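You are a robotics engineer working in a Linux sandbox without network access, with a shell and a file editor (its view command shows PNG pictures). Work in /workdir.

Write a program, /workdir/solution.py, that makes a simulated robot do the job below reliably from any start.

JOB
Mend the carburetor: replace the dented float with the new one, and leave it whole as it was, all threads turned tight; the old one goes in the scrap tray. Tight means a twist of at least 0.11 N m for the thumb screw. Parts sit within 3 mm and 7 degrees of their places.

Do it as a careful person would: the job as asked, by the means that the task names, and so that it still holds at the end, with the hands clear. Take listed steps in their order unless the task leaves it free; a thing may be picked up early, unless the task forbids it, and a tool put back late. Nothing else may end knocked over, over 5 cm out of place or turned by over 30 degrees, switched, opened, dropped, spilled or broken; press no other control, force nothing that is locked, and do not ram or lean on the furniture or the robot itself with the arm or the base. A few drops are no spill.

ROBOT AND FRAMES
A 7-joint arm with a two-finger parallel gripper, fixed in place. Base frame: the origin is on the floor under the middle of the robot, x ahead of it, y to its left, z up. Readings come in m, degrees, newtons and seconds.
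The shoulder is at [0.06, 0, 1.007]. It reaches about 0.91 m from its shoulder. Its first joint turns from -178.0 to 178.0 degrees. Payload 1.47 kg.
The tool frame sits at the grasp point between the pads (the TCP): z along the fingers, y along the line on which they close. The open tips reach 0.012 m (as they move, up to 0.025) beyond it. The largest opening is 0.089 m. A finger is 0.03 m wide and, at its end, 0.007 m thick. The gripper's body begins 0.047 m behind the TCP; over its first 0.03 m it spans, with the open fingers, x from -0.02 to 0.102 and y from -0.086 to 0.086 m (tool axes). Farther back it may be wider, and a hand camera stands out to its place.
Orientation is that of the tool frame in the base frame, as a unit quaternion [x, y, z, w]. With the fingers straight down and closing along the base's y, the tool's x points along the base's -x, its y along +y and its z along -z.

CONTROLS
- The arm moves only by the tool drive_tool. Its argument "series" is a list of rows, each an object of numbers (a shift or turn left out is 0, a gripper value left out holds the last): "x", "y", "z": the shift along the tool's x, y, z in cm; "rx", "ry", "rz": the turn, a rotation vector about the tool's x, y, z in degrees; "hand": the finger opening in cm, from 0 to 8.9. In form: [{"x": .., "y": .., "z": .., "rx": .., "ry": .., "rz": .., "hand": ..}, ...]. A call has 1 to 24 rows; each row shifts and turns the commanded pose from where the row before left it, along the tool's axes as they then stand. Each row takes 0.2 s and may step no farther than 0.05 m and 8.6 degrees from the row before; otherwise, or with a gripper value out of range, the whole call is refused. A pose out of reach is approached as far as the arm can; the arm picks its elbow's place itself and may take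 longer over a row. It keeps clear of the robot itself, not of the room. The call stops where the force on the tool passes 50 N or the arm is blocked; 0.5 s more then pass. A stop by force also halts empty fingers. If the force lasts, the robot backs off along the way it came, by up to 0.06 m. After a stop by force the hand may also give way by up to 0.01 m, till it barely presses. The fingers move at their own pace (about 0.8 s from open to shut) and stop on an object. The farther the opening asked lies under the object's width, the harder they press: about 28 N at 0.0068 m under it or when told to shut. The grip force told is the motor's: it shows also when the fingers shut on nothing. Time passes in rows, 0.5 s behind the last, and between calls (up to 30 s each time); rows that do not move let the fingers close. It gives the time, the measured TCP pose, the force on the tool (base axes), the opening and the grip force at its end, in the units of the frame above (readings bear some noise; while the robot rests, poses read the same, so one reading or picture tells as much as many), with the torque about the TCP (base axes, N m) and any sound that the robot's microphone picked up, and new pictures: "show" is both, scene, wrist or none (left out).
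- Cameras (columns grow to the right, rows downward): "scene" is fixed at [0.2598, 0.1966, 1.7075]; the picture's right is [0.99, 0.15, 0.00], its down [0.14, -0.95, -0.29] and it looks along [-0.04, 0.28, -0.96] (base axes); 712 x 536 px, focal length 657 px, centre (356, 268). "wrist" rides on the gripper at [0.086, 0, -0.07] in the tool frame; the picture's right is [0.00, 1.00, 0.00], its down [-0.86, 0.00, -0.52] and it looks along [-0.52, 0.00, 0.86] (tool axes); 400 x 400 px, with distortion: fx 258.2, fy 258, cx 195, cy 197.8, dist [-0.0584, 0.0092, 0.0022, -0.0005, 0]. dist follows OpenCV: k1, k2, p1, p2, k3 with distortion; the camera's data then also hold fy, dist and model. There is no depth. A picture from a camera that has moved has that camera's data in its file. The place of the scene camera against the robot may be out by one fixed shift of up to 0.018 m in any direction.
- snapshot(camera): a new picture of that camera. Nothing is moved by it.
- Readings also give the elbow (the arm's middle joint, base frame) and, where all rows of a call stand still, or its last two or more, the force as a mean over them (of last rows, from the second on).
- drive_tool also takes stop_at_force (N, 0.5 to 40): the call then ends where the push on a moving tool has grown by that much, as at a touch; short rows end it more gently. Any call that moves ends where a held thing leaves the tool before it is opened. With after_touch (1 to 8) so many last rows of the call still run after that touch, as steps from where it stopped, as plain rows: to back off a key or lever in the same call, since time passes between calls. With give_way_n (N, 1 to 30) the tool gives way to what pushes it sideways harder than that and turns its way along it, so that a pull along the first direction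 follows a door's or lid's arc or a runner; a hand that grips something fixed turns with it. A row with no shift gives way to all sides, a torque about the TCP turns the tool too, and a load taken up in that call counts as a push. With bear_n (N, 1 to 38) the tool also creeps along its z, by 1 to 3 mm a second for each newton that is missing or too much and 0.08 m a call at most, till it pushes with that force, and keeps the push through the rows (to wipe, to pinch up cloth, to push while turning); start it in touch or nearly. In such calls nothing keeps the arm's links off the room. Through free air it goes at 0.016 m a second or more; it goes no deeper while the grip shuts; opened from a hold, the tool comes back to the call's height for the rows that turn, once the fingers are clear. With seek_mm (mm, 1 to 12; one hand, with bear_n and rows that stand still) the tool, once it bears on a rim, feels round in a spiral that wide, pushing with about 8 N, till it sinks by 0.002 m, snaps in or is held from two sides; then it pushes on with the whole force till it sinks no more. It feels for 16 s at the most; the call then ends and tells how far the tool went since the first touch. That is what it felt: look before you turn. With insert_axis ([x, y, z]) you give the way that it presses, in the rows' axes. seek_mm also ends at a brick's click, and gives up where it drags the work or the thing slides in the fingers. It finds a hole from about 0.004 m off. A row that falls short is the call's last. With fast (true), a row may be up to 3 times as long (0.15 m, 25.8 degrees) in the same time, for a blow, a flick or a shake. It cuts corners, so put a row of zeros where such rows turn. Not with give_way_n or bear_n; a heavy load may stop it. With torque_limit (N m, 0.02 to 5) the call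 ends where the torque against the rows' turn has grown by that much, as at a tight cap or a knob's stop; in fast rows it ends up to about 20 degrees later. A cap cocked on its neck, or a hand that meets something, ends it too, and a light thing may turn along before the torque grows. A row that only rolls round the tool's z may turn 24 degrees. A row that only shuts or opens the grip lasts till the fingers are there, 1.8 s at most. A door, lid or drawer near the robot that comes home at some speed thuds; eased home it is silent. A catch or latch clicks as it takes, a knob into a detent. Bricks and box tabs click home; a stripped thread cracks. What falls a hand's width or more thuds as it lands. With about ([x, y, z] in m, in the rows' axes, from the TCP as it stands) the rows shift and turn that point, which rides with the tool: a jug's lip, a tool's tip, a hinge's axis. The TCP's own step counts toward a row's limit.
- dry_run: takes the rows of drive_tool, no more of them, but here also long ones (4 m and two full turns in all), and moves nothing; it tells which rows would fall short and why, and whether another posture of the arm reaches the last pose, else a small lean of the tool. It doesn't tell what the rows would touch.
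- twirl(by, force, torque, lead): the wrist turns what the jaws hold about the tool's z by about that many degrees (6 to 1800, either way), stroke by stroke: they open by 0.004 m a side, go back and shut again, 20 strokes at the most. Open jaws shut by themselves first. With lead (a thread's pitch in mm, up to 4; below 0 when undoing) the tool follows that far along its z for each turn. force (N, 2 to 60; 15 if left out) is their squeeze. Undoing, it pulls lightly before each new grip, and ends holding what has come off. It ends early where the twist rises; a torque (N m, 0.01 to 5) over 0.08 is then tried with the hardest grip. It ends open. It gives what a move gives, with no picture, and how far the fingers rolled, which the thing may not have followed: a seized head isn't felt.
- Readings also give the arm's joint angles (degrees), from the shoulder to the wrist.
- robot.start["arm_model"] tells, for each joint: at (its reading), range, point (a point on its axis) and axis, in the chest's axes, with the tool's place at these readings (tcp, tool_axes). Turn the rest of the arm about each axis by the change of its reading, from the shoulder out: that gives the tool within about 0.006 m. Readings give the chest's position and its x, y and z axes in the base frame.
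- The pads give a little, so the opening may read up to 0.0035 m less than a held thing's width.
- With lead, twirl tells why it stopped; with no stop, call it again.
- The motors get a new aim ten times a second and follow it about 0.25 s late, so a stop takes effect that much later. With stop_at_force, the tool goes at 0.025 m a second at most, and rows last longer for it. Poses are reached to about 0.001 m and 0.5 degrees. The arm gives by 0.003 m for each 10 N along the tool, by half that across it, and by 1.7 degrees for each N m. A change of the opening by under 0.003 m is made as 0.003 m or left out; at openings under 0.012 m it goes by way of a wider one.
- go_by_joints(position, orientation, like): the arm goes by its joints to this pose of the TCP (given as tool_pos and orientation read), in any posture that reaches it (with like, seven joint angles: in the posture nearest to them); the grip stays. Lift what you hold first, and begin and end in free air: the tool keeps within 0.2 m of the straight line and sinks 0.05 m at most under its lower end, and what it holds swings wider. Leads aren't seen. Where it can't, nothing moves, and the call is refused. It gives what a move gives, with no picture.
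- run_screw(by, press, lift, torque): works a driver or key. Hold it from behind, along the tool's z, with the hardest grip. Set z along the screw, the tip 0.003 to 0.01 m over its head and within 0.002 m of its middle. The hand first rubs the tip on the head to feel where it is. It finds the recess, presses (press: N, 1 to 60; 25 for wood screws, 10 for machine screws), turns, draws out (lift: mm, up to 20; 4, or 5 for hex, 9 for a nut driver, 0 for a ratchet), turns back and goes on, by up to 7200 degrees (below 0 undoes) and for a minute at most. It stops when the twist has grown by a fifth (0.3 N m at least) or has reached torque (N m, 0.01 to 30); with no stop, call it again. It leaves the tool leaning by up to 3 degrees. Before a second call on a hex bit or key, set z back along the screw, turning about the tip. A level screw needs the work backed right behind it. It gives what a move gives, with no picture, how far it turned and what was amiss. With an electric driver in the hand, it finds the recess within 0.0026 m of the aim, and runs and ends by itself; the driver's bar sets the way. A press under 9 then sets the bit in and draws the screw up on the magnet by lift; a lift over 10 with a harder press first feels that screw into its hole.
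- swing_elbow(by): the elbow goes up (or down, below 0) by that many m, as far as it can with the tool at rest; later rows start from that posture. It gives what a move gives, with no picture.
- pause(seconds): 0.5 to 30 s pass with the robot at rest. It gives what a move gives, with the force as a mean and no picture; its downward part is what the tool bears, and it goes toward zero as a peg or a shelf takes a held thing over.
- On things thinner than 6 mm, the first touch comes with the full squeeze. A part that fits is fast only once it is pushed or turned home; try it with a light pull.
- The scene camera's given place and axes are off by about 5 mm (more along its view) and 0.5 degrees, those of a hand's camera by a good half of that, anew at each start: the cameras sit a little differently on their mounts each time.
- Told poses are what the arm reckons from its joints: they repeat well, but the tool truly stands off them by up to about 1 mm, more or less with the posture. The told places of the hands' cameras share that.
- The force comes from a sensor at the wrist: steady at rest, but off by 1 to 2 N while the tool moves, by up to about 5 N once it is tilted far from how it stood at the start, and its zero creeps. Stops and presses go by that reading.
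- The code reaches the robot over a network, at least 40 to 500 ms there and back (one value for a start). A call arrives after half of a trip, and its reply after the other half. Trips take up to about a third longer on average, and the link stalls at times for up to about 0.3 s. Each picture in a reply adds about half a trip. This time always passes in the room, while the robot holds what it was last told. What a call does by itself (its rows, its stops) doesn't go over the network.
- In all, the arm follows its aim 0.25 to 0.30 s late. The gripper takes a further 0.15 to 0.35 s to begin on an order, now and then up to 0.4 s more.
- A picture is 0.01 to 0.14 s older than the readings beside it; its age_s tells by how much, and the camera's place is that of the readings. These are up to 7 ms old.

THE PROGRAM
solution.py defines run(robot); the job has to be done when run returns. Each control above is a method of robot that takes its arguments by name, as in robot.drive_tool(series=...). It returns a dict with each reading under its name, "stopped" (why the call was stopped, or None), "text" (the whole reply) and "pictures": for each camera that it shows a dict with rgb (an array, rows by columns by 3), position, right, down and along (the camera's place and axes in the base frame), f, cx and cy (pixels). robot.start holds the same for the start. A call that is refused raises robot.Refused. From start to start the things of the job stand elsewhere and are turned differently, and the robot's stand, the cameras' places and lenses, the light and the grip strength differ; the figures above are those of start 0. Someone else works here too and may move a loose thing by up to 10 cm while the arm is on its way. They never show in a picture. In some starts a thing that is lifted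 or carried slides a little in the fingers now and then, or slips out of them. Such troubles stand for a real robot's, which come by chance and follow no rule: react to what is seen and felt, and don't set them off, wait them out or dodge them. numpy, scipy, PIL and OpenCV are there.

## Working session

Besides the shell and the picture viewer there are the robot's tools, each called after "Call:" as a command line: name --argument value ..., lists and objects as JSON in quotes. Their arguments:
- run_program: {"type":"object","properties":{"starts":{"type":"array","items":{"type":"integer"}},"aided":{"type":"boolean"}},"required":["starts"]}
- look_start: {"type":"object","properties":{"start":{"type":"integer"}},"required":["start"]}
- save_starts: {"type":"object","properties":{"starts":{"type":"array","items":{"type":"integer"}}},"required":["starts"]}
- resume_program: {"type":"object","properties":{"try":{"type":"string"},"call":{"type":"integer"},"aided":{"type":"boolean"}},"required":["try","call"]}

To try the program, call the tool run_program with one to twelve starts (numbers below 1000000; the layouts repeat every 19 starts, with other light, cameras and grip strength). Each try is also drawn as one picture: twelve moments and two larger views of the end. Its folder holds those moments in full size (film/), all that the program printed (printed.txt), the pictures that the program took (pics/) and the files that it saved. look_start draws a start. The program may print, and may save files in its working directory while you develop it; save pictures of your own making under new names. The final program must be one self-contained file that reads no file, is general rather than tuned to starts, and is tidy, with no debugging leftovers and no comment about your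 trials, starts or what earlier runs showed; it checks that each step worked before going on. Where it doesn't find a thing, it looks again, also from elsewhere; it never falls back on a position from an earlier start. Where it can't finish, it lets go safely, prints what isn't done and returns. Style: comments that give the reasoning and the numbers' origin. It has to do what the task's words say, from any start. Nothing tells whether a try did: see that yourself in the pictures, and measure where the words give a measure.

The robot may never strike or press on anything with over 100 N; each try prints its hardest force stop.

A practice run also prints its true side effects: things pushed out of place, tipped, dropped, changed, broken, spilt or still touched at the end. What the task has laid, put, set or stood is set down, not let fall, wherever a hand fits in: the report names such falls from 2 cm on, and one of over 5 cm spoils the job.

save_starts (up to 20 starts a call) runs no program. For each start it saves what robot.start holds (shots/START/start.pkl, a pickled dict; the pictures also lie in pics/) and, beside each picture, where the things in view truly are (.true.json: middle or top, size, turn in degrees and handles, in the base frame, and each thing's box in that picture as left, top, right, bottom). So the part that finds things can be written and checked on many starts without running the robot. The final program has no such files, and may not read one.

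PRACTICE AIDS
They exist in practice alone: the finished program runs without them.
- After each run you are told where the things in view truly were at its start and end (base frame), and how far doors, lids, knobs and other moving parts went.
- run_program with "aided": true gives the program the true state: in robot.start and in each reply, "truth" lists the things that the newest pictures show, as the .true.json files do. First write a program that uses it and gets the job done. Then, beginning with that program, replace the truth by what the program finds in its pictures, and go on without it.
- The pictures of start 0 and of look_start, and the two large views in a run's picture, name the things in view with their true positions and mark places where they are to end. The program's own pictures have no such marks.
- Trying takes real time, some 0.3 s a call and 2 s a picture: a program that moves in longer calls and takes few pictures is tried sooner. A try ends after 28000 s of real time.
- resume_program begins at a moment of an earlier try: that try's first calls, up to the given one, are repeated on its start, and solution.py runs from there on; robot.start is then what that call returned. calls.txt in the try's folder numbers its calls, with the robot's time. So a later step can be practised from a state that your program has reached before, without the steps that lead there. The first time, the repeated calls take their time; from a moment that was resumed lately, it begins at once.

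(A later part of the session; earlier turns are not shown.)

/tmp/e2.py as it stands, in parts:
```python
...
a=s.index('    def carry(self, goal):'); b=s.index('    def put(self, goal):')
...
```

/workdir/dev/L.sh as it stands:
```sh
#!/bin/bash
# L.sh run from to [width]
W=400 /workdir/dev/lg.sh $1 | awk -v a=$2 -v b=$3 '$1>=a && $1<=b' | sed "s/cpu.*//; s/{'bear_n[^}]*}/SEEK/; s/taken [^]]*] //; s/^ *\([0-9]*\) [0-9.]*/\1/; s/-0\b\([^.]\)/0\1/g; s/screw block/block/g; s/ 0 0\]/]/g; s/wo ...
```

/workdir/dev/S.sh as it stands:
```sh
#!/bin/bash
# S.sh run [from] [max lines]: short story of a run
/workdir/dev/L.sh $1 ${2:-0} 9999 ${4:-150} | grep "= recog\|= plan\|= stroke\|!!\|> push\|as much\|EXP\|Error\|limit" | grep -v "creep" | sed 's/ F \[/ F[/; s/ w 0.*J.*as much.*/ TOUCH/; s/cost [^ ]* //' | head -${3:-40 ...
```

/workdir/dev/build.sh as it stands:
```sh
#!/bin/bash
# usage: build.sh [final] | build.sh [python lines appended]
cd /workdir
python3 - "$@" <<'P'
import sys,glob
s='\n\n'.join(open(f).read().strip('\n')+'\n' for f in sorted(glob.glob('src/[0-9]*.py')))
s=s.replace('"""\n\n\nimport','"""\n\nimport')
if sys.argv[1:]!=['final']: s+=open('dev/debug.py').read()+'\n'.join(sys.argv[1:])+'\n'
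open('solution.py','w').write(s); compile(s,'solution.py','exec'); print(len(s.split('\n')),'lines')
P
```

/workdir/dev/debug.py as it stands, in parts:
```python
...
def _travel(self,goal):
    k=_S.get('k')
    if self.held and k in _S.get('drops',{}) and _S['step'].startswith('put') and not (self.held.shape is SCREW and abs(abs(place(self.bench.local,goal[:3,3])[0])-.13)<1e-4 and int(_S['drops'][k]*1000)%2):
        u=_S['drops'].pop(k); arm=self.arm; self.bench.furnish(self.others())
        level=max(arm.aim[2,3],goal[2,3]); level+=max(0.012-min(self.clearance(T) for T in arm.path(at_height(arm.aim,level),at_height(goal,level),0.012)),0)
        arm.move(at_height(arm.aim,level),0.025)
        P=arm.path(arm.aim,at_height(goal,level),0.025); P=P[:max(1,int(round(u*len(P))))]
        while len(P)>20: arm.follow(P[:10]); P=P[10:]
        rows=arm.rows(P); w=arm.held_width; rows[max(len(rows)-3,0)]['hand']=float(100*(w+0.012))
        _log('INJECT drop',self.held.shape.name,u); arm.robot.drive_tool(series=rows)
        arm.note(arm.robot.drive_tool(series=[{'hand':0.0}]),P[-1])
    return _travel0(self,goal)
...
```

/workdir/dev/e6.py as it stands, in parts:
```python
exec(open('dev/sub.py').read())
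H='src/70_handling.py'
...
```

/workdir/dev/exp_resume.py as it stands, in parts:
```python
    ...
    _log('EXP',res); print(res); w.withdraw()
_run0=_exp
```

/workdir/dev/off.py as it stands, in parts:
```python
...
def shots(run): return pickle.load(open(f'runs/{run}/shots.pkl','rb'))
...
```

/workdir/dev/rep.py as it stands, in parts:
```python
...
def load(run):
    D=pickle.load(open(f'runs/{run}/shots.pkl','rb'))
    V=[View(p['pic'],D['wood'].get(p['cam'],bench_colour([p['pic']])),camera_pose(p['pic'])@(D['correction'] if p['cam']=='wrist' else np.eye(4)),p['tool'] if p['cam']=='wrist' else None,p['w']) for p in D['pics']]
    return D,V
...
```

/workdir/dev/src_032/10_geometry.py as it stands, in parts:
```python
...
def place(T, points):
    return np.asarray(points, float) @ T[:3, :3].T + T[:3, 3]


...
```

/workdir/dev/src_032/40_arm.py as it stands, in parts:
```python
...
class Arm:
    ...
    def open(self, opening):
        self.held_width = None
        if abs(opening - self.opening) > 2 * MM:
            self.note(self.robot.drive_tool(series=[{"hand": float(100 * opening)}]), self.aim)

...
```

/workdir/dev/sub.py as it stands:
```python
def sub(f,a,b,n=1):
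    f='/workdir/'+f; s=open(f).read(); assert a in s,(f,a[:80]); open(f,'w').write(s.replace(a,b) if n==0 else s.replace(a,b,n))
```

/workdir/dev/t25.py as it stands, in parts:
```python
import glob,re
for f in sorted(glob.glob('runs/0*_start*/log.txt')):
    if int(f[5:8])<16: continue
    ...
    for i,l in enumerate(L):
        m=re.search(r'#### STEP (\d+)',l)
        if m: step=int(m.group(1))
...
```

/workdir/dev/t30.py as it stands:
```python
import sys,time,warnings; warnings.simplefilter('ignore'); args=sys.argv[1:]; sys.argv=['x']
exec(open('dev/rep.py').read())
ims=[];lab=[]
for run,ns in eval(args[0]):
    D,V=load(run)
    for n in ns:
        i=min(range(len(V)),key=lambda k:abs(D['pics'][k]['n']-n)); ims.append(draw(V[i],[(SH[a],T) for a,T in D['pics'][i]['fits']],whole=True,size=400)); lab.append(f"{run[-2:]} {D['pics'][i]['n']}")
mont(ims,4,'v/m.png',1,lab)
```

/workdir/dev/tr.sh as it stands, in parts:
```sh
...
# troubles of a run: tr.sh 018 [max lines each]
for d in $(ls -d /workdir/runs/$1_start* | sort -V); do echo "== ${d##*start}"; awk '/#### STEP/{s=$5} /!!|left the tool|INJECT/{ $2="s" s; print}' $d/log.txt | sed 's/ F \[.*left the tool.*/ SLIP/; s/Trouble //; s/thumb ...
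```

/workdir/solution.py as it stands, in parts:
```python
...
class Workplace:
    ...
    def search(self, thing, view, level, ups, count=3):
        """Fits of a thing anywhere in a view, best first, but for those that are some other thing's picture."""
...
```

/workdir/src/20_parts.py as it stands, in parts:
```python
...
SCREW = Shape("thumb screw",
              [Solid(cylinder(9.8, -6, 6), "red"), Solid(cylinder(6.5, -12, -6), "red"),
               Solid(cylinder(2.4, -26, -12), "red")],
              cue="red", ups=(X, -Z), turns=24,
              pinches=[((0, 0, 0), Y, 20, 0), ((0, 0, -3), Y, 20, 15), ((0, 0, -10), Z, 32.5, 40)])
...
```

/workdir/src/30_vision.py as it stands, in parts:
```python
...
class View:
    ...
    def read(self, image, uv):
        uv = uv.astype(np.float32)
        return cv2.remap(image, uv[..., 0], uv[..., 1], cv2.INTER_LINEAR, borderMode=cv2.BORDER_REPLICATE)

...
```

```bash
cd /workdir && cat dev/rep.py; OMP_NUM_THREADS=1 timeout 200 python3 -u dev/t30.py "[('038_start95',[235,488,491,494,497,500,503,506])]"
```

```text
exec(open('dev/off.py').read())
SH={s.name:s for s in (BODY,HORN,SCREW,BAFFLE,NEW_FLOAT,OLD_FLOAT,BLOCK,TRAY)}
def load(run):
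    D=pickle.load(open(f'runs/{run}/shots.pkl','rb'))
    V=[View(p['pic'],D['wood'].get(p['cam'],bench_colour([p['pic']])),camera_pose(p['pic'])@(D['correction'] if p['cam']=='wrist' else np.eye(4)),p['tool'] if p['cam']=='wrist' else None,p['w']) for p in D['pics']]
    return D,V
def byn(D,n): return [i for i,p in enumerate(D['pics']) if p['n']==n][0]
def show(run,ns,whole=False,cols=4,size=400):
    D,V=load(run); idx=[byn(D,n) for n in ns]
    mont([draw(V[i],[(SH[a],T) for a,T in D['pics'][i]['fits']],whole=whole,size=size) for i in idx],cols,'v/m.png',1,[f"{n} {D['pics'][i]['tag']}" for n,i in zip(ns,idx)])
def state(run,k,opening=.05):
    st=pickle.load(open(f'runs/{run}/state{k}.pkl','rb')); a=Arm.__new__(Arm); a.shoulder=np.array([.06,0,1.007]); a.opening=opening; a.held_width=None; a.aim=a.tool=hand_down([.4,0,1.1],1.234); a.reply={'joint angles':[0]*7}; a.wound_up=lambda:False; a.reaches=lambda p:True
    w=Repair(a); b=w.bench=Bench.__new__(Bench); b.front=-.214; b.__dict__.update(st['bench']); b.bulk=[Solid(place(b.frame,c)) for c in b.BULK]; b.heights=b.fixed
    for t,x in zip(w.things+[w.body],st['things']): t.__dict__.update(x)
    return w
if __name__=='__main__' and len(sys.argv)>2:
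    show(sys.argv[1],eval(sys.argv[2]),len(sys.argv)>3 and sys.argv[3]=='w',size=int(sys.argv[4]) if len(sys.argv)>4 else 400)
def remap(w):
    """restamps the carburetor of an old state with the present FITTINGS"""
    b=w.bench; C=b.frame; a=np.arange(1000)*MM-.5; m=(np.abs(a)[None,:]<.095)&(np.abs(a)[:,None]<.1); b.fixed=b.fixed.copy(); b.fixed[m]=b.z
    for c in b.FITTINGS+[BODY.solids[0].points]: b.stamp(b.fixed,place(C,c),2)
    for d in BODY.solids[1:]: b.stamp(b.fixed,place(C,d.points),1)
    cv2.fillPoly(b.fixed,[b.cells(place(C,box(-38.4,38.4,-50.4,-1,0,0)[[0,2,6,4]]))],float(C[2,3]-30.5*MM)); return w
def dropstate(run,trial):
    w=remap(state(run,2)); T=pickle.load(open(f'runs/{run}/drop{trial}.pkl','rb'))
    for t,x in zip(w.things+[w.body],T): t.__dict__.update(x)
    return w
def simulate(w,t,goal,n=8):
    seq=[]
    for _ in range(n):
        try: m=w.plan(t,goal)
        except Trouble: m=None
        if m is None: return seq+['FAIL']
        a,b=m.start.pose@m.grip.tool,m.end.pose@m.grip.tool
        seq.append(type(m.goal).__name__[:3]+('*' if m.thing is not t else '')+'%d/%d s%d/%d'%(180-lean(a),180-lean(b),w.strain(a),w.strain(b)))
        if m.goal is goal: return seq
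        P=m.end.pose; m.thing.pose=P if isinstance(m.goal,Seat) else m.thing.shape.stood(m.thing.shape.settled(P)[1],w.bench.z)
    return seq+['FAIL']
```

View /workdir/v/m.png

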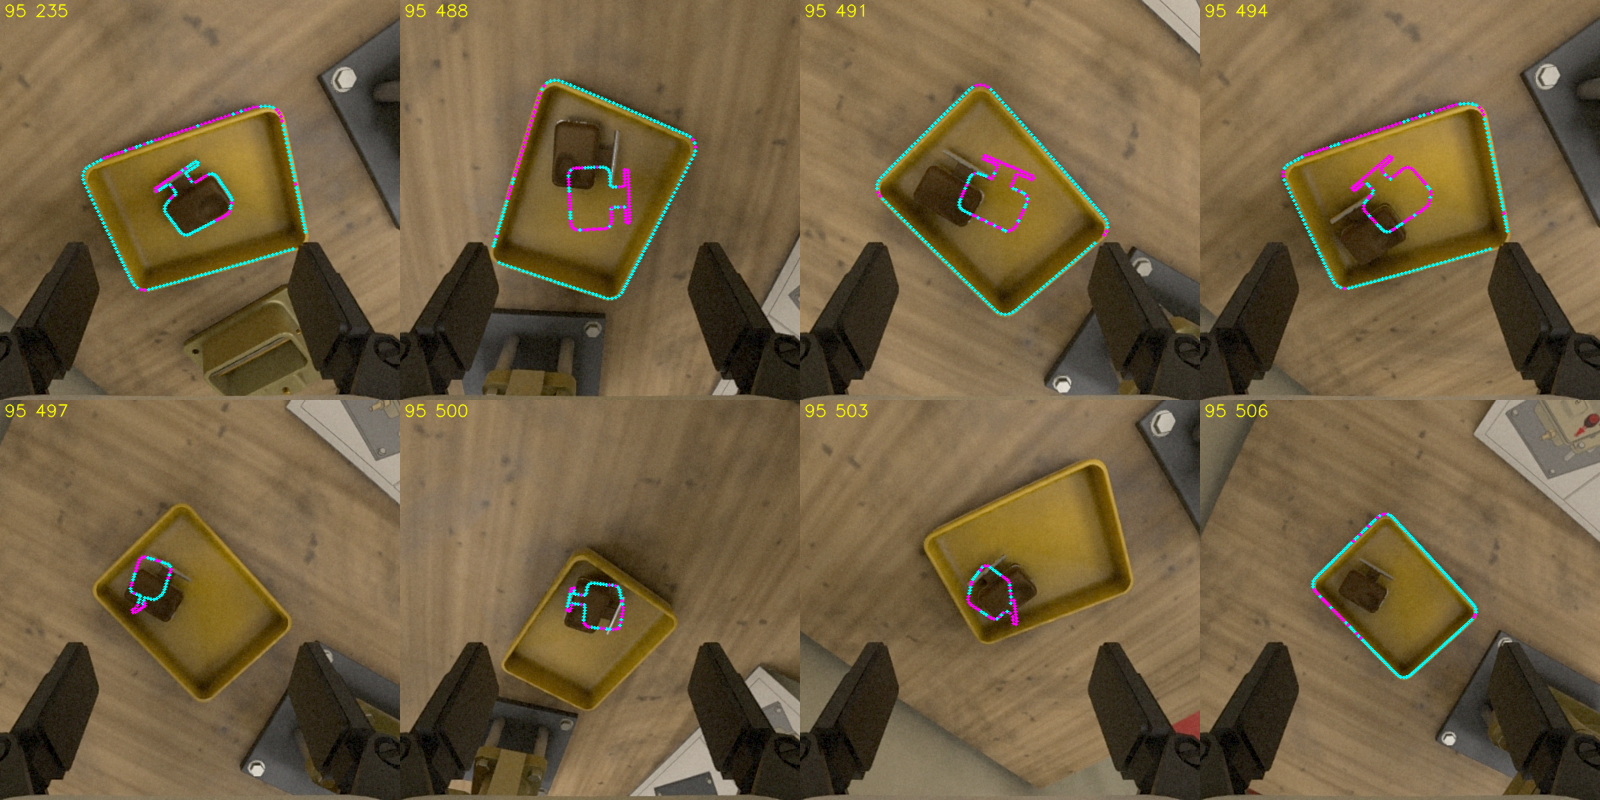

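```bash
cd /workdir && cat > dev/t40.py <<'P'
import pickle,sys,glob,numpy as np
for r in sorted(glob.glob(f'runs/{sys.argv[1]}_start*')):
    d=pickle.load(open(r+'/shots.pkl','rb')); seen={}
    for p in d['pics']:
        t=p['truth']; t=t['things'] if isinstance(t,dict) else t
        for x in t or []:
            if 'centre' in x: seen.setdefault(x['name'],[]).append(x)
    def gap(a,b,m): return (1000*(np.array(b['centre'])-a['centre'])).round(),round((b['yaw']-a['yaw']+m/2)%m-m/2),b.get('tilt')
    print(r[-2:],'float',*gap(seen['dented float'][0],seen['new float'][-1],360),' baffle',*gap(seen['bowl baffle'][0],seen['bowl baffle'][-1],180),
      'flip',round(abs((seen['bowl baffle'][0]['yaw']-seen['bowl baffle'][-1]['yaw']+180)%360-180)),' horn',*gap(seen['air horn'][0],seen['air horn'][-1],360))
P
python3 dev/t40.py 038; python3 dev/t40.py 031; grep -h "rose to the torque" runs/038_start8[56]/log.txt | cut -c1-520
```

```text
85 float [0. 2. 0.] 1 0  baffle [1. 1. 0.] 0 0 flip 0  horn [0. 0. 0.] 0 0
86 float [1. 0. 0.] 0 0  baffle [1. 1. 0.] 0 0 flip 0  horn [0. 0. 0.] 0 0
87 float [-1.  0.  0.] 0 0  baffle [0. 1. 0.] 0 0 flip 0  horn [-1.  0.  0.] 0 0
88 float [-1.  0.  0.] 0 0  baffle [0. 0. 0.] 0 0 flip 0  horn [-1.  0.  0.] 0 0
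89 float [0. 1. 0.] 0 0  baffle [0. 1. 0.] 0 0 flip 0  horn [ 0. -1.  0.] 0 0
90 float [-1.  0.  0.] 0 0  baffle [0. 1. 0.] 0 0 flip 0  horn [0. 0. 0.] 0 0
91 float [ 1. -1.  0.] 0 0  baffle [1. 0. 0.] 0 0 flip 0  horn [0. 0. 0.] 0 0
92 float [0. 0. 0.] 0 0  baffle [1. 0. 0.] 0 0 flip 0  horn [0. 0. 0.] 0 0
93 float [0. 0. 0.] -1 0  baffle [-1.  1.  0.] 0 0 flip 0  horn [0. 0. 0.] 0 0
94 float [-1.  1.  0.] -1 0  baffle [ 0. -1.  0.] 0 0 flip 0  horn [0. 0. 0.] 0 0
95 float [0. 1. 0.] 0 0  baffle [-1.  0.  0.] 0 0 flip 0  horn [0. 0. 0.] 0 0
96 float [ 1. -1.  0.] 0 0  baffle [ 1. -1.  0.] 0 0 flip 0  horn [0. 0. 0.] 0 0
73 float [1. 0. 0.] 0 0  baffle [ 1. -1.  0.] 0 0 flip 0  horn [0. 0. 0.] 0 0
74 float [-1.  0.  0.] 0 0  baffle [0. 1. 0.] 0 0 flip 0  horn [-1.  0.  0.] 0 0
75 float [0. 0. 0.] 0 0  baffle [-1.  1.  0.] 0 0 flip 0  horn [-1.  0.  0.] 0 0
76 float [-2.  1.  0.] 0 0  baffle [0. 1. 0.] 0 0 flip 0  horn [-1.  0.  0.] 0 0
77 float [0. 0. 0.] 0 0  baffle [ 1. -1.  0.] 0 0 flip 0  horn [0. 0. 0.] 0 0
78 float [1. 0. 0.] 0 0  baffle [1. 1. 0.] 0 0 flip 0  horn [0. 0. 0.] 0 0
79 float [-1.  0.  0.] 0 0  baffle [0. 0. 0.] 0 0 flip 0  horn [0. 0. 0.] 0 0
80 float [0. 0. 0.] 0 0  baffle [1. 0. 0.] 0 0 flip 0  horn [0. 0. 0.] 0 0
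81 float [1. 1. 0.] 0 0  baffle [1. 1. 0.] 0 0 flip 0  horn [0. 0. 0.] 0 0
82 float [0. 0. 0.] 0 0  baffle [0. 1. 0.] 0 0 flip 0  horn [-1.  0.  0.] 0 0
83 float [0. 1. 0.] 0 0  baffle [0. 1. 0.] 0 0 flip 0  horn [0. 0. 0.] 0 0
84 float [1. 1. 0.] 0 0  baffle [1. 0. 0.] 0 0 flip 0  horn [0. 0. 0.] 0 0
 426 1172.1       twirl 0 {'by': 1040.0, 'lead': 1.0, 'force': 30, 'torque': 0.17} [51.0 -38.8 34.4 | 83.3 1.5 179.8] F [0.5, -0.1, -0.3] w 0.0293 J -2 -10 -1 145 -0 47 4 the twist at the wrist rose to the torque asked for {'ft_torque': [-0.02, 0.04, 0.04], 'grip_force': 0.1, 'fingers rolled': 138.0, 'strokes': 3}
 473 1377.5       twirl 0 {'by': 1040.0, 'lead': 1.0, 'force': 30, 'torque': 0.17} [-48.8 -39.5 35.0 | 92.4 -0.8 179.9] F [0.4, 0.1, -0.5] w 0.0293 J 6 -10 6 146 1 44 9 the twist at the wrist rose to the torque asked for {'ft_torque': [-0.05, 0.02, 0.03], 'grip_force': 0.1, 'fingers rolled': 138.0, 'strokes': 3}
 408 1117.3       twirl 0 {'by': 1040.0, 'lead': 1.0, 'force': 30, 'torque': 0.17} [49.9 -40.7 33.3 | 113.6 -0.2 -179.6] F [-0.3, 0.5, 0.3] w 0.0292 J 13 -4 13 139 2 45 1 the twist at the wrist rose to the torque asked for {'ft_torque': [-0.04, -0.06, -0.01], 'grip_force': 0.1, 'fingers rolled': 138.0, 'strokes': 3}
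 455 1323.6       twirl 0 {'by': 1060.0, 'lead': 1.0, 'force': 30, 'torque': 0.17} [-50.2 -41.3 35.7 | 100.0 0.0 179.7] F [0.5, -0.2, 0.2] w 0.0304 J 21 6 17 127 -3 47 30 the twist at the wrist rose to the torque asked for {'ft_torque': [0.07, 0.04, -0.01], 'grip_force': 0.0, 'fingers rolled': 163.0, 'strokes': 3}
```

```bash
cd /workdir && cp -r src dev/src_038 && python3 - <<'P'
exec(open('dev/sub.py').read())
sub('dev/debug.py',"not (self.held.shape is SCREW and abs(abs(place(self.bench.local,goal[:3,3])[0])-.13)<1e-4 and int(_S['drops'][k]*1000)%2)","not (self.held.shape is SCREW and abs(place(self.bench.local,goal[:3,3])[1]+.115)<1e-4 and (int(_S['drops'][k]*1e4)+_S['n'])%5<3)")
P
dev/build.sh "DROPS=[1,2,3,4,5,6,7,8,9,10]" "N_DROPS=2" "FAULT_SEED=3"
```

```text
2313 lines
```

Call:
run_program --starts '[97,98,99,100,101,102,103,104,105,106,107,108]' --aided true

```text
start 97: the program ran to its end; ended at 1498 s after 572 calls; force stops 0; side effects: none; picture: runs/039_start97/film.png
truly, at the start (base frame, m): new float middle [0.285, 0.305, 0.73], turned 0.0 degrees; air horn middle [0.308, 0.421, 0.854], turned -45.0 degrees; thumb screw middle [0.245, 0.429, 0.843], turned -45.0 degrees; thumb screw middle [0.315, 0.358, 0.843], turned -45.0 degrees; scrap top [0.125, 0.586, 0.724], turned -21.0 degrees; screw block middle [0.495, 0.368, 0.729], turned -45.0 degrees; coil lead middle [0.612, 0.154, 0.816]; lead boot middle [0.652, 0.1, 0.865], turned -45.0 degrees; lead boot middle [0.504, 0.087, 0.729], turned -46.0 degrees
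truly, at the end (base frame, m): air horn middle [0.308, 0.422, 0.854], turned -45.0 degrees; thumb screw middle [0.477, 0.384, 0.74], turned 144.0 degrees; thumb screw middle [-0.023, 0.212, 0.056], turned 139.0 degrees; dented float middle [0.124, 0.594, 0.734], turned -6.0 degrees; scrap top [0.125, 0.586, 0.724], turned -21.0 degrees; screw block middle [0.493, 0.368, 0.729], turned -44.0 degrees; scrap tray middle [0.125, 0.586, 0.734], turned -21.0 degrees; leaflet middle [0.477, 0.687, 0.853], turned -53.0 degrees
Stopped: the thumb screw was not found. Not done: tighten the first screw; tighten the second screw; see that the dented float is still in the tray.

start 98: the program ran to its end; ended at 4512 s after 1532 calls; force stops 0; side effects: none; picture: runs/039_start98/film.png
truly, at the start (base frame, m): new float middle [0.521, 0.211, 0.73], turned 131.0 degrees; air horn middle [0.379, 0.351, 0.854], turned -45.0 degrees; thumb screw middle [0.315, 0.358, 0.843], turned -45.0 degrees; thumb screw middle [0.386, 0.287, 0.843], turned -45.0 degrees; scrap top [0.293, 0.523, 0.724], turned -36.0 degrees; screw block middle [0.566, 0.297, 0.729], turned -45.0 degrees; coil lead middle [0.683, 0.083, 0.816]; lead boot middle [0.575, 0.016, 0.729], turned -46.0 degrees
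truly, at the end (base frame, m): air horn middle [0.379, 0.351, 0.854], turned -45.0 degrees; thumb screw middle [0.315, 0.358, 0.843], turned -177.0 degrees; thumb screw middle [0.386, 0.287, 0.843], turned 45.0 degrees; dented float middle [0.294, 0.53, 0.734], turned -20.0 degrees; scrap top [0.293, 0.523, 0.724], turned -36.0 degrees; scrap tray middle [0.293, 0.523, 0.734], turned -36.0 degrees; screw block middle [0.564, 0.302, 0.729], turned -47.0 degrees; leaflet middle [0.572, 0.596, 0.853], turned -39.0 degrees

start 99: the program ran to its end; ended at 465 s after 137 calls; force stops 0; side effects: none; picture: runs/039_start99/film.png
truly, at the start (base frame, m): new float middle [0.395, -0.26, 0.73], turned 132.0 degrees; air horn middle [0.466, -0.07, 0.854], turned -90.0 degrees; thumb screw middle [0.426, -0.02, 0.843], turned -90.0 degrees; thumb screw middle [0.426, -0.12, 0.843], turned -90.0 degrees; scrap top [0.454, 0.178, 0.724], turned -71.0 degrees; screw block middle [0.56, -0.24, 0.729], turned -90.0 degrees; leaflet middle [0.743, -0.167, 0.853], turned -96.0 degrees; coil lead middle [0.492, -0.474, 0.816]
truly, at the end (base frame, m): new float middle [0.395, -0.26, 0.73], turned 132.0 degrees; air horn middle [0.466, -0.07, 0.854], turned -90.0 degrees; thumb screw middle [0.426, -0.02, 0.843], turned -90.0 degrees; scrap top [0.454, 0.178, 0.724], turned -71.0 degrees; screw block middle [0.56, -0.24, 0.729], turned -90.0 degrees; leaflet middle [0.743, -0.167, 0.853], turned -96.0 degrees; scrap tray middle [0.454, 0.178, 0.734], turned -71.0 degrees
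Stopped: the thumb screw was not found. Not done: take out the first screw; take out the second screw; lift off the air horn; lift out the baffle; put the dented float in the tray; fit the new float; put the baffle back; put the air horn back; tighten the first screw; tighten the second screw; see that the dented float is still in the tray.

start 100: the program ran to its end; ended at 1332 s after 351 calls; force stops 0; side effects: none; picture: runs/039_start100/film.png
truly, at the start (base frame, m): new float middle [0.489, -0.075, 0.73], turned 178.0 degrees; air horn middle [0.466, 0.08, 0.854], turned -90.0 degrees; thumb screw middle [0.426, 0.13, 0.843], turned -90.0 degrees; thumb screw middle [0.426, 0.03, 0.843], turned -90.0 degrees; scrap top [0.551, 0.251, 0.724], turned -95.0 degrees; screw block middle [0.56, -0.09, 0.729], turned -90.0 degrees; coil lead middle [0.492, -0.324, 0.816]; lead boot middle [0.482, -0.39, 0.865], turned -90.0 degrees; lead boot middle [0.368, -0.295, 0.729], turned -91.0 degrees
truly, at the end (base frame, m): new float middle [0.489, -0.075, 0.73], turned 178.0 degrees; bowl baffle middle [0.373, -0.15, 0.731], turned -90.0 degrees; air horn middle [0.391, 0.326, 0.739], turned -90.0 degrees; thumb screw middle [0.566, -0.065, 0.74], turned 146.0 degrees; thumb screw middle [0.56, -0.108, 0.74], turned 161.0 degrees; dented float middle [0.436, 0.091, 0.826], turned -71.0 degrees; scrap top [0.551, 0.251, 0.724], turned -95.0 degrees; scrap tray middle [0.551, 0.251, 0.734], turned -95.0 degrees; screw block middle [0.562, -0.087, 0.729], turned -97.0 degrees; leaflet middle [0.781, 0.195, 0.853], turned -89.0 degrees
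Stopped: there is no way to take the dented float. Not done: put the dented float in the tray; fit the new float; put the baffle back; put the air horn back; tighten the first screw; tighten the second screw; see that the dented float is still in the tray.

start 101: the program ran to its end; ended at 1828 s after 672 calls; force stops 0; side effects: cb screw0 on the floor; picture: runs/039_start101/film.png
truly, at the start (base frame, m): new float middle [0.384, 0.205, 0.73], turned -34.0 degrees; air horn middle [0.344, 0.386, 0.854], turned -45.0 degrees; thumb screw middle [0.28, 0.393, 0.843], turned -45.0 degrees; thumb screw middle [0.351, 0.322, 0.843], turned -45.0 degrees; scrap top [0.287, 0.611, 0.724], turned -54.0 degrees; lead boot middle [0.687, 0.065, 0.865], turned -45.0 degrees; coil lead middle [0.648, 0.118, 0.816]; lead boot middle [0.54, 0.052, 0.729], turned -46.0 degrees
truly, at the end (base frame, m): air horn middle [0.344, 0.386, 0.854], turned -45.0 degrees; thumb screw middle [0.351, 0.322, 0.843], turned 171.0 degrees; dented float middle [0.289, 0.619, 0.734], turned -8.0 degrees; scrap top [0.287, 0.611, 0.724], turned -54.0 degrees; screw block middle [0.532, 0.333, 0.729], turned -45.0 degrees; leaflet middle [0.611, 0.493, 0.853], turned -34.0 degrees; scrap tray middle [0.287, 0.611, 0.734], turned -54.0 degrees
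Stopped: the thumb screw was not found. Not done: tighten the second screw; see that the dented float is still in the tray.

start 102: the program ran to its end; ended at 1381 s after 490 calls; force stops 0; side effects: none; picture: runs/039_start102/film.png
truly, at the start (base frame, m): new float middle [0.513, 0.247, 0.73], turned -120.0 degrees; air horn middle [0.379, 0.351, 0.854], turned -45.0 degrees; thumb screw middle [0.315, 0.358, 0.843], turned -45.0 degrees; thumb screw middle [0.386, 0.287, 0.843], turned -45.0 degrees; scrap top [0.217, 0.471, 0.724], turned -25.0 degrees; coil lead middle [0.683, 0.083, 0.816]; lead boot middle [0.723, 0.03, 0.865], turned -45.0 degrees; lead boot middle [0.575, 0.016, 0.729], turned -46.0 degrees; lead boot middle [0.598, -0.054, 0.729], turned 45.0 degrees; lead boot middle [0.644, -0.008, 0.729], turned 45.0 degrees; screw block middle [0.566, 0.297, 0.729], turned -45.0 degrees; lead boot middle [0.66, -0.07, 0.729], turned 45.0 degrees; lead boot middle [0.613, -0.117, 0.729], turned 45.0 degrees
truly, at the end (base frame, m): air horn middle [0.379, 0.351, 0.854], turned -45.0 degrees; thumb screw middle [0.315, 0.358, 0.843], turned -54.0 degrees; thumb screw middle [0.386, 0.287, 0.843], turned -153.0 degrees; dented float middle [0.216, 0.48, 0.734], turned -8.0 degrees; scrap top [0.217, 0.471, 0.724], turned -25.0 degrees; scrap tray middle [0.217, 0.471, 0.734], turned -25.0 degrees; screw block middle [0.565, 0.298, 0.729], turned -45.0 degrees; leaflet middle [0.525, 0.645, 0.853], turned -33.0 degrees

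start 103: the program ran to its end; ended at 1838 s after 706 calls; force stops 0; side effects: none; picture: runs/039_start103/film.png
truly, at the start (base frame, m): new float middle [0.572, 0.157, 0.73], turned 93.0 degrees; air horn middle [0.616, 0.28, 0.854], turned -90.0 degrees; thumb screw middle [0.576, 0.33, 0.843], turned -90.0 degrees; thumb screw middle [0.576, 0.23, 0.843], turned -90.0 degrees; scrap top [0.487, 0.259, 0.724], turned -7.0 degrees; scrap tray middle [0.487, 0.259, 0.734], turned -7.0 degrees
truly, at the end (base frame, m): 
Stopped: there is no way to take the baffle. Not done: put the baffle back; put the air horn back; tighten the first screw; tighten the second screw; see that the dented float is still in the tray.

start 104: the program ran to its end; ended at 1626 s after 624 calls; force stops 0; side effects: none; picture: runs/039_start104/film.png
truly, at the start (base frame, m): new float middle [0.429, 0.137, 0.73], turned -133.0 degrees; air horn middle [0.466, 0.03, 0.854], turned -90.0 degrees; thumb screw middle [0.426, 0.08, 0.843], turned -90.0 degrees; thumb screw middle [0.426, -0.02, 0.843], turned -90.0 degrees; scrap top [0.573, 0.219, 0.724], turned -115.0 degrees; coil lead middle [0.492, -0.374, 0.816]; lead boot middle [0.482, -0.44, 0.865], turned -90.0 degrees; screw block middle [0.56, -0.14, 0.729], turned -90.0 degrees; lead boot middle [0.368, -0.345, 0.729], turned -91.0 degrees; lead boot middle [0.4, -0.411, 0.729], turned 0.0 degrees; lead boot middle [0.334, -0.411, 0.729], turned 0.0 degrees; lead boot middle [0.367, -0.466, 0.729], turned 0.0 degrees
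truly, at the end (base frame, m): air horn middle [0.466, 0.03, 0.854], turned -90.0 degrees; thumb screw middle [0.426, 0.08, 0.843], turned 21.0 degrees; thumb screw middle [0.426, -0.02, 0.843], turned 176.0 degrees; dented float middle [0.583, 0.222, 0.734], turned -83.0 degrees; scrap top [0.573, 0.219, 0.724], turned -115.0 degrees; screw block middle [0.56, -0.14, 0.729], turned -90.0 degrees; scrap tray middle [0.573, 0.219, 0.734], turned -115.0 degrees; leaflet middle [0.789, 0.058, 0.853], turned -86.0 degrees

start 105: the program ran to its end; ended at 1331 s after 353 calls; force stops 0; side effects: none; picture: runs/039_start105/film.png
truly, at the start (base frame, m): new float middle [0.464, 0.067, 0.73], turned 44.0 degrees; air horn middle [0.466, 0.23, 0.854], turned -90.0 degrees; thumb screw middle [0.426, 0.28, 0.843], turned -90.0 degrees; thumb screw middle [0.426, 0.18, 0.843], turned -90.0 degrees; scrap top [0.506, 0.454, 0.724], turned -95.0 degrees
truly, at the end (base frame, m): new float middle [0.464, 0.067, 0.73], turned 44.0 degrees; bowl baffle middle [0.473, 0.206, 0.846], turned -10.0 degrees; air horn middle [0.33, 0.349, 0.739], turned -90.0 degrees; thumb screw middle [0.56, 0.083, 0.74], turned 159.0 degrees; thumb screw middle [0.56, 0.039, 0.74], turned -179.0 degrees; dented float middle [0.439, 0.23, 0.816], turned -90.0 degrees; screw block middle [0.56, 0.06, 0.729], turned -90.0 degrees; scrap tray middle [0.506, 0.454, 0.734], turned -95.0 degrees; leaflet middle [0.745, 0.367, 0.853], turned -83.0 degrees
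Stopped: there is no way to take the baffle. Not done: lift out the baffle; put the dented float in the tray; fit the new float; put the baffle back; put the air horn back; tighten the first screw; tighten the second screw; see that the dented float is still in the tray.

start 106: the program ran to its end; ended at 880 s after 227 calls; force stops 0; side effects: none; picture: runs/039_start106/film.png
truly, at the start (base frame, m): new float middle [0.052, 0.579, 0.73], turned 100.0 degrees; air horn middle [0.238, 0.563, 0.854], turned -45.0 degrees; thumb screw middle [0.174, 0.57, 0.843], turned -45.0 degrees; thumb screw middle [0.245, 0.499, 0.843], turned -45.0 degrees; scrap top [0.109, 0.679, 0.724], turned -33.0 degrees; scrap tray middle [0.109, 0.679, 0.734], turned -33.0 degrees
truly, at the end (base frame, m): new float middle [0.052, 0.579, 0.73], turned 100.0 degrees; air horn middle [0.238, 0.563, 0.854], turned -45.0 degrees; thumb screw middle [0.174, 0.57, 0.843], turned -45.0 degrees; thumb screw middle [0.204, 0.494, 0.73], turned -46.0 degrees; scrap top [0.109, 0.679, 0.724], turned -33.0 degrees; scrap tray middle [0.109, 0.679, 0.734], turned -33.0 degrees; screw block middle [0.425, 0.509, 0.729], turned -45.0 degrees; leaflet middle [0.415, 0.817, 0.853], turned -40.0 degrees
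Stopped: there is no way to take the thumb screw. Not done: take out the first screw; take out the second screw; lift off the air horn; lift out the baffle; put the dented float in the tray; fit the new float; put the baffle back; put the air horn back; tighten the first screw; tighten the second screw; see that the dented float is still in the tray.

start 107: the program ran to its end; ended at 7106 s after 2242 calls; force stops 0; side effects: none; picture: runs/039_start107/film.png
truly, at the start (base frame, m): new float middle [0.343, 0.338, 0.73], turned -88.0 degrees; air horn middle [0.344, 0.457, 0.854], turned -45.0 degrees; thumb screw middle [0.28, 0.464, 0.843], turned -45.0 degrees; thumb screw middle [0.351, 0.393, 0.843], turned -45.0 degrees; scrap top [0.219, 0.387, 0.724], turned -157.0 degrees; scrap tray middle [0.219, 0.387, 0.734], turned -157.0 degrees
truly, at the end (base frame, m): air horn middle [0.344, 0.457, 0.854], turned -45.0 degrees; thumb screw middle [0.28, 0.464, 0.843], turned -170.0 degrees; thumb screw middle [0.351, 0.393, 0.843], turned -122.0 degrees; dented float middle [0.217, 0.394, 0.734], turned 9.0 degrees; scrap top [0.219, 0.387, 0.724], turned -157.0 degrees; scrap tray middle [0.219, 0.387, 0.734], turned -157.0 degrees; screw block middle [0.532, 0.407, 0.729], turned -48.0 degrees; leaflet middle [0.532, 0.741, 0.853], turned -52.0 degrees

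start 108: the program ran to its end; ended at 1711 s after 667 calls; force stops 0; side effects: none; picture: runs/039_start108/film.png
truly, at the start (base frame, m): new float middle [0.481, 0.166, 0.73], turned -80.0 degrees; air horn middle [0.379, 0.351, 0.854], turned -45.0 degrees; thumb screw middle [0.315, 0.358, 0.843], turned -45.0 degrees; thumb screw middle [0.386, 0.287, 0.843], turned -45.0 degrees; scrap top [0.317, 0.52, 0.724], turned -57.0 degrees; screw block middle [0.566, 0.297, 0.729], turned -45.0 degrees; scrap tray middle [0.317, 0.52, 0.734], turned -57.0 degrees; leaflet middle [0.549, 0.657, 0.853], turned -43.0 degrees; coil lead middle [0.683, 0.083, 0.816]
truly, at the end (base frame, m): air horn middle [0.379, 0.35, 0.854], turned -45.0 degrees; thumb screw middle [0.315, 0.358, 0.843], turned -23.0 degrees; thumb screw middle [0.386, 0.287, 0.843], turned -138.0 degrees; dented float middle [0.318, 0.532, 0.734], turned -17.0 degrees; scrap top [0.318, 0.524, 0.724], turned -56.0 degrees; scrap tray middle [0.318, 0.524, 0.734], turned -56.0 degrees; screw block middle [0.563, 0.3, 0.729], turned -45.0 degrees; leaflet middle [0.549, 0.657, 0.853], turned -43.0 degrees
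```

```bash
cd /workdir && for s in 97 98 99 100 101 102 103 104 105 106 107 108; do echo "== $s"; grep -A1 "INJECT" runs/039_start$s/log.txt | grep -v "^--" | sed 's/ F \[.*//' | awk '{$2="";print}' | paste - - | cut -c1-150; grep -h "left the tool" runs/039_start$s/log.txt | sed 's/ F \[.*/ SLIP/' | cut -c1-110; done
```

```text
== 97
375  INJECT drop baffle 0.4684013459811045	376  drive 3 [85.2 -7.5 51.8 | 89.9 -0.0 179.7]
496  INJECT drop thumb screw 0.1732825019015451	497  drive 1 [173.2 76.8 69.2 | 80.4 -0.1 180.0]
  94  500.0     drive 12  [-42.8 -99.2 60.8 | -163.6 0.2 179.8] SLIP
== 98
52  INJECT drop thumb screw 0.3721384520518563	53  drive 8 [104.4 12.6 66.1 | 177.9 -0.3 -179.6]
383  INJECT drop baffle 0.4366846289618869	384  drive 4 [110.8 -121.2 52.9 | 89.2 -0.1 180.0]
1385 4131.8     drive 9  [128.8 -54.6 1.7 | 86.8 -0.4 -179.9] SLIP
== 99
52  INJECT drop thumb screw 0.20279408380057795	53  drive 4 [75.7 -15.9 65.3 | -161.5 -0.8 179.5]
== 100
232  INJECT drop dented float 0.16094896905164907	233  drive 1 [-19.4 -17.6 44.6 | 93.4 0.1 -180.0]
== 101
56  INJECT drop thumb screw 0.7860873767007022	57  drive 17 [164.9 68.5 60.9 | 106.3 0.3 -180.0]
414  INJECT drop baffle 0.07204511937333219	415  drive 1 [138.0 -3.9 51.7 | 90.1 -0.0 -179.9]
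== 102
138  INJECT drop air horn 0.371249152154771	139  drive 4 [89.5 -6.6 57.7 | 0.0 0.1 180.0]
188  INJECT drop baffle 0.07044416713309362	189  drive 1 [20.0 -38.1 42.4 | 90.1 -0.0 -179.9]
 192  666.5     drive 4  [19.8 -48.3 73.7 | 90.2 -11.2 179.8] SLIP
== 103
133  INJECT drop air horn 0.2389693235937641	134  drive 2 [-41.4 13.1 64.3 | -179.9 -0.2 178.9]
369  INJECT drop baffle 0.7540965161858041	370  drive 8 [47.9 -22.7 51.7 | 90.0 0.1 179.8]
 136  546.4   drive 5 {'stop_at_force': 14} [-42.5 7.0 77.0 | -179.9 0.2 -180.0] SLIP
== 104
101  INJECT drop thumb screw 0.4441044928542886	102  drive 6 [132.2 -25.0 5.0 | 137.2 -0.0 -179.6]
224  INJECT drop air horn 0.3000698390977715	225  drive 3 [-66.9 11.9 57.3 | 179.9 0.2 179.8]
 229  691.4     drive 8  [-191.1 -23.3 57.6 | -179.9 0.1 179.9] SLIP
== 105
138  INJECT drop air horn 0.2455869416572104	139  drive 3 [-61.5 6.2 62.4 | 179.9 -0.2 179.1]
 143  591.4     drive 8  [-125.0 -32.6 58.6 | 179.9 -0.1 179.9] SLIP
== 106
50  INJECT drop thumb screw 0.8701899085291266	51  drive 14 [171.4 75.6 61.2 | 121.5 -0.1 -179.7]
== 107
177  INJECT drop baffle 0.65551202679318	178  drive 6 [137.1 -21.4 42.8 | 90.0 -0.1 -179.9]
788  INJECT drop new float 0.7535746683833603	789  drive 5 [22.1 -38.9 41.4 | 83.4 0.0 179.5]
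== 108
225  INJECT drop dented float 0.6436007576285082	226  drive 5 [-103.3 37.4 43.2 | 111.2 0.4 179.8]
449  INJECT drop thumb screw 0.07755431439855055	450  drive 1 [143.4 70.5 2.2 | 72.3 -0.1 -179.9]
```

```bash
cd /workdir && for s in 100 103 105 106; do echo "== $s"; n=$(grep INJECT runs/039_start$s/log.txt | tail -1 | awk '{print $1}'); dev/S.sh 039_start$s $n 14 170; done
```

```text
== 100
234 !! put Bin Trouble it slipped out of the fingers
247 = recognise dented float [-11.6 -29.9 -15.7 | 18.7 0 90] 0.90 
247 = plan dented float Bin None 
256 = recognise dented float [-11.6 -29.8 -15.8 | 18.8 0 90] 0.91 
256 = plan dented float Bin None 
256 > push_out dented float
256 = stroke dented float None 
256 !! push_out dented float OutOfReach there is no way to take the dented float
268 = recognise dented float [-11.6 -29.7 -16.1 | 18.8 0 90] 0.97 
268 = plan dented float Bin None 
268 > push_out dented float
268 = stroke dented float None 
268 !! push_out dented float OutOfReach there is no way to take the dented float
277 = recognise dented float [-11.7 -29.8 -15.7 | 18.7 0 90] 0.95 
== 103
371 !! put Seat Trouble it slipped out of the fingers
381 = recognise baffle [76.6 24.3 -117.9 | 89.9 0 -180] 0.70 
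395 = recognise baffle [117.2 -30.1 -107 | -174.8 0 -180] 0.95 
395 = plan baffle Seat None 
404 = recognise baffle [117.1 -30 -107 | -174.9 0 -180] 0.88 
404 = plan baffle Seat None 
404 > push_out baffle
404 = stroke baffle [112.4 9.2 -83.6 | 44.8 15 180][132.3 -66.2 -83.6 | 44.8 15 180] 
420 = recognise baffle [133.9 -90.3 -107 | -164.6 0 -180] 0.98 
429 = recognise scrap tray [19.7 -126.8 -115 | -97.1] 0.81 
429 = plan baffle Seat None 
429 > push_out baffle
429 = stroke baffle None 
429 !! push_out baffle OutOfReach there is no way to take the baffle
== 105
143 !! put Parking Trouble it slipped out of the fingers
159 = recognise air horn [-30.5 30.5 2.6 | 94.6 2.3 -7] 0.86 
168 = recognise scrap tray [-224.7 41 -115 | 174.7] 0.74 
169 = plan air horn Parking grip [0 31 39.6 | 0 0 180] tool [-66.1 29 38.1 | 94.6 2.3 173] to [-120 -104 -75.4 | 0 0 180] open 0.06 -> Parking 
220 = recognise baffle [-7 29.9 -7.1 | -99.4 0 180] 0.78 
220 = plan baffle Parking None 
229 = recognise baffle [-10.6 30.7 -4.5 | -99.5 0 159.3] 0.86 
229 = plan baffle Parking None 
229 > push_out baffle
229 = stroke baffle [-10.5 96.5 26.4 | 119.9 0 -180][-10.6 38.5 26.4 | 119.9 0 -180] 
245 = recognise baffle [-0.2 10.5 -5.8 | -124.6 0 -180] 0.78 
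245 = plan baffle Parking None 
245 > push_out baffle
245 = stroke baffle None 
== 106
52 !! put Seat Trouble it slipped out of the fingers
95 = recognise screw [25 -61.5 -105.2 | 96.3 -90 172.5] 0.97 
106 = recognise block [169.7 94.5 -115 | 179.9] 0.99 
106 = plan screw Seat None 
119 = recognise screw [25.2 -61.5 -105.2 | 96.4 -90 172.7] 0.99 
119 = plan screw Seat None 
119 > push_out screw
119 = stroke screw None 
119 !! push_out screw OutOfReach there is no way to take the screw
132 = recognise screw [25.4 -61.3 -105.2 | 96.4 -90 172.5] 0.99 
132 = plan screw Seat None 
132 > push_out screw
132 = stroke screw None 
132 !! push_out screw OutOfReach there is no way to take the screw
```

```bash
cd /workdir && python3 - <<'P'
import glob,re
tot={}
for r in sorted(glob.glob('runs/0*_start*')):
    try: L=open(r+'/log.txt').read().split('\n')
    except: continue
    sol=open(r+'/solution.py').read()
    kind='exp' if '_run0=_exp' in sol or 'RESUME=\'' in sol else 'inj' if re.search(r'\nDROPS=\[',sol) else 'nat'
    if kind=='exp': continue
    try: pr=open(r+'/printed.txt').read()
    except: pr=''
    step=None; inj=-99; n_sl=0
    for l in L:
        m=re.search(r'#### STEP (\d+)',l)
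        if m: step=int(m[1])
        if 'INJECT' in l: inj=int(l.split()[0])
        if 'left the tool' in l and 'drive' in l and int(l.split()[0])-inj>8:
            n_sl+=1
            print(r[5:],kind,'step',step,re.sub(r' F \[.*','',' '.join(l.split()[2:]))[:75],'STOPPED' if 'Stopped' in pr else '')
    t=tot.setdefault((r[5:8],kind),[0,0,0]); t[0]+=1; t[1]+=n_sl>0; t[2]+='Stopped' in pr
print(tot)
P
```

```text
016_start3 nat step 6 drive 4 [-116.4 -131.4 39.7 | -22.3 0.1 179.9] STOPPED
016_start4 nat step 1 drive 24 [138.8 43.9 66.0 | 103.9 0.6 -179.8] STOPPED
018_start17 nat step 9 drive 2 [47.2 -36.4 72.9 | 124.6 13.1 179.4] 
018_start8 nat step 2 drive 24 [109.4 68.7 92.1 | 143.3 -0.3 -179.7] STOPPED
018_start9 nat step 10 drive 5 [150.3 96.9 68.3 | 77.5 10.3 172.1] 
018_start9 nat step 10 drive 19 [192.7 -2.2 -19.7 | 83.7 -23.6 179.9] 
021_start38 inj step 7 drive 4 [117.4 -134.3 37.0 | 90.4 0.1 -179.9] 
021_start46 inj step 7 drive 12 {'stop_at_force': 5} [245.0 -29.1 -57.2 | 92.7 -0.3 179.8] 
023_start41 inj step 8 drive 1 [1.5 -12.2 40.1 | 179.9 -1.0 -158.6] STOPPED
023_start41 inj step 8 drive 1 [0.9 -12.0 39.8 | 179.7 -0.7 -158.5] STOPPED
023_start41 inj step 8 drive 12 [499.7 25.1 76.4 | 104.2 -0.2 -178.9] STOPPED
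023_start49 inj step 3 drive 10 [380.7 12.7 73.7 | 131.3 -8.8 -179.2] STOPPED
024_start58 nat step 3 drive 11 [251.4 -68.5 59.2 | -0.0 0.1 179.9] 
024_start60 nat step 6 drive 14 [56.0 -59.0 37.3 | 118.8 -0.1 179.8] 
024_start61 nat step 10 drive 7 [131.6 -37.8 61.2 | 77.1 -0.1 179.9] 
024_start62 nat step 1 drive 19 [192.1 94.9 -19.9 | 75.0 -0.1 -180.0] STOPPED
026_start65 nat step 1 drive 24 [121.2 26.3 61.6 | -156.5 0.0 179.8] STOPPED
026_start67 nat step 6 drive 17 [122.6 -7.9 43.8 | -170.1 -0.0 -179.8] 
031_start75 nat step 7 drive 11 [112.7 -9.5 49.9 | 89.9 0.0 179.9] 
031_start82 nat step 8 drive 11 [-133.8 -28.3 70.2 | -179.9 0.0 179.7] STOPPED
031_start82 nat step 10 drive 8 [29.7 -45.0 77.7 | 97.8 -0.3 179.8] STOPPED
031_start83 nat step 9 drive 8 [90.9 1.4 69.4 | 75.4 0.1 179.9] 
038_start94 nat step 8 drive 12 {'stop_at_force': 14} [174.3 -87.6 -49.6 | -179.9 -0.0 179.9] 
038_start95 nat step 10 drive 2 [-50.2 -115.1 -9.4 | 95.2 -0.0 -179.9] 
038_start96 nat step 2 drive 2 [120.2 -114.6 -20.0 | 155.9 -0.1 179.9] 
039_start97 inj step 2 drive 12 [-42.8 -99.2 60.8 | -163.6 0.2 179.8] STOPPED
039_start98 inj step 10 drive 9 [128.8 -54.6 1.7 | 86.8 -0.4 -179.9] 
{('010', 'nat'): [1, 0, 1], ('012', 'nat'): [1, 0, 1], ('016', 'nat'): [6, 2, 4], ('018', 'nat'): [12, 3, 4], ('021', 'inj'): [12, 2, 9], ('022', 'nat'): [2, 0, 0], ('023', 'inj'): [10, 2, 10], ('024', 'nat'): [12, 4, 2], ('026', 'nat'): [12, 2, 1], ('031', 'nat'): [12, 3, 1], ('038', 'nat'): [12, 3, 0], ('039', 'inj'): [12, 2, 7]}
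```

```bash
cd /workdir && grep -h " EXP " runs/03[2-5]_start*/log.txt | sed 's/^ *[0-9]* *[0-9.]* *//; s/ calls.*//; s/ | [^]]*\]/]/' | sort -k4,4 -k6,6 | cut -c1-130 | head -90
```

```text
EXP ok
EXP FAIL the arm met something
EXP FAIL the hand met something beside the thumb screw
EXP FAIL the thumb screw was not found
```

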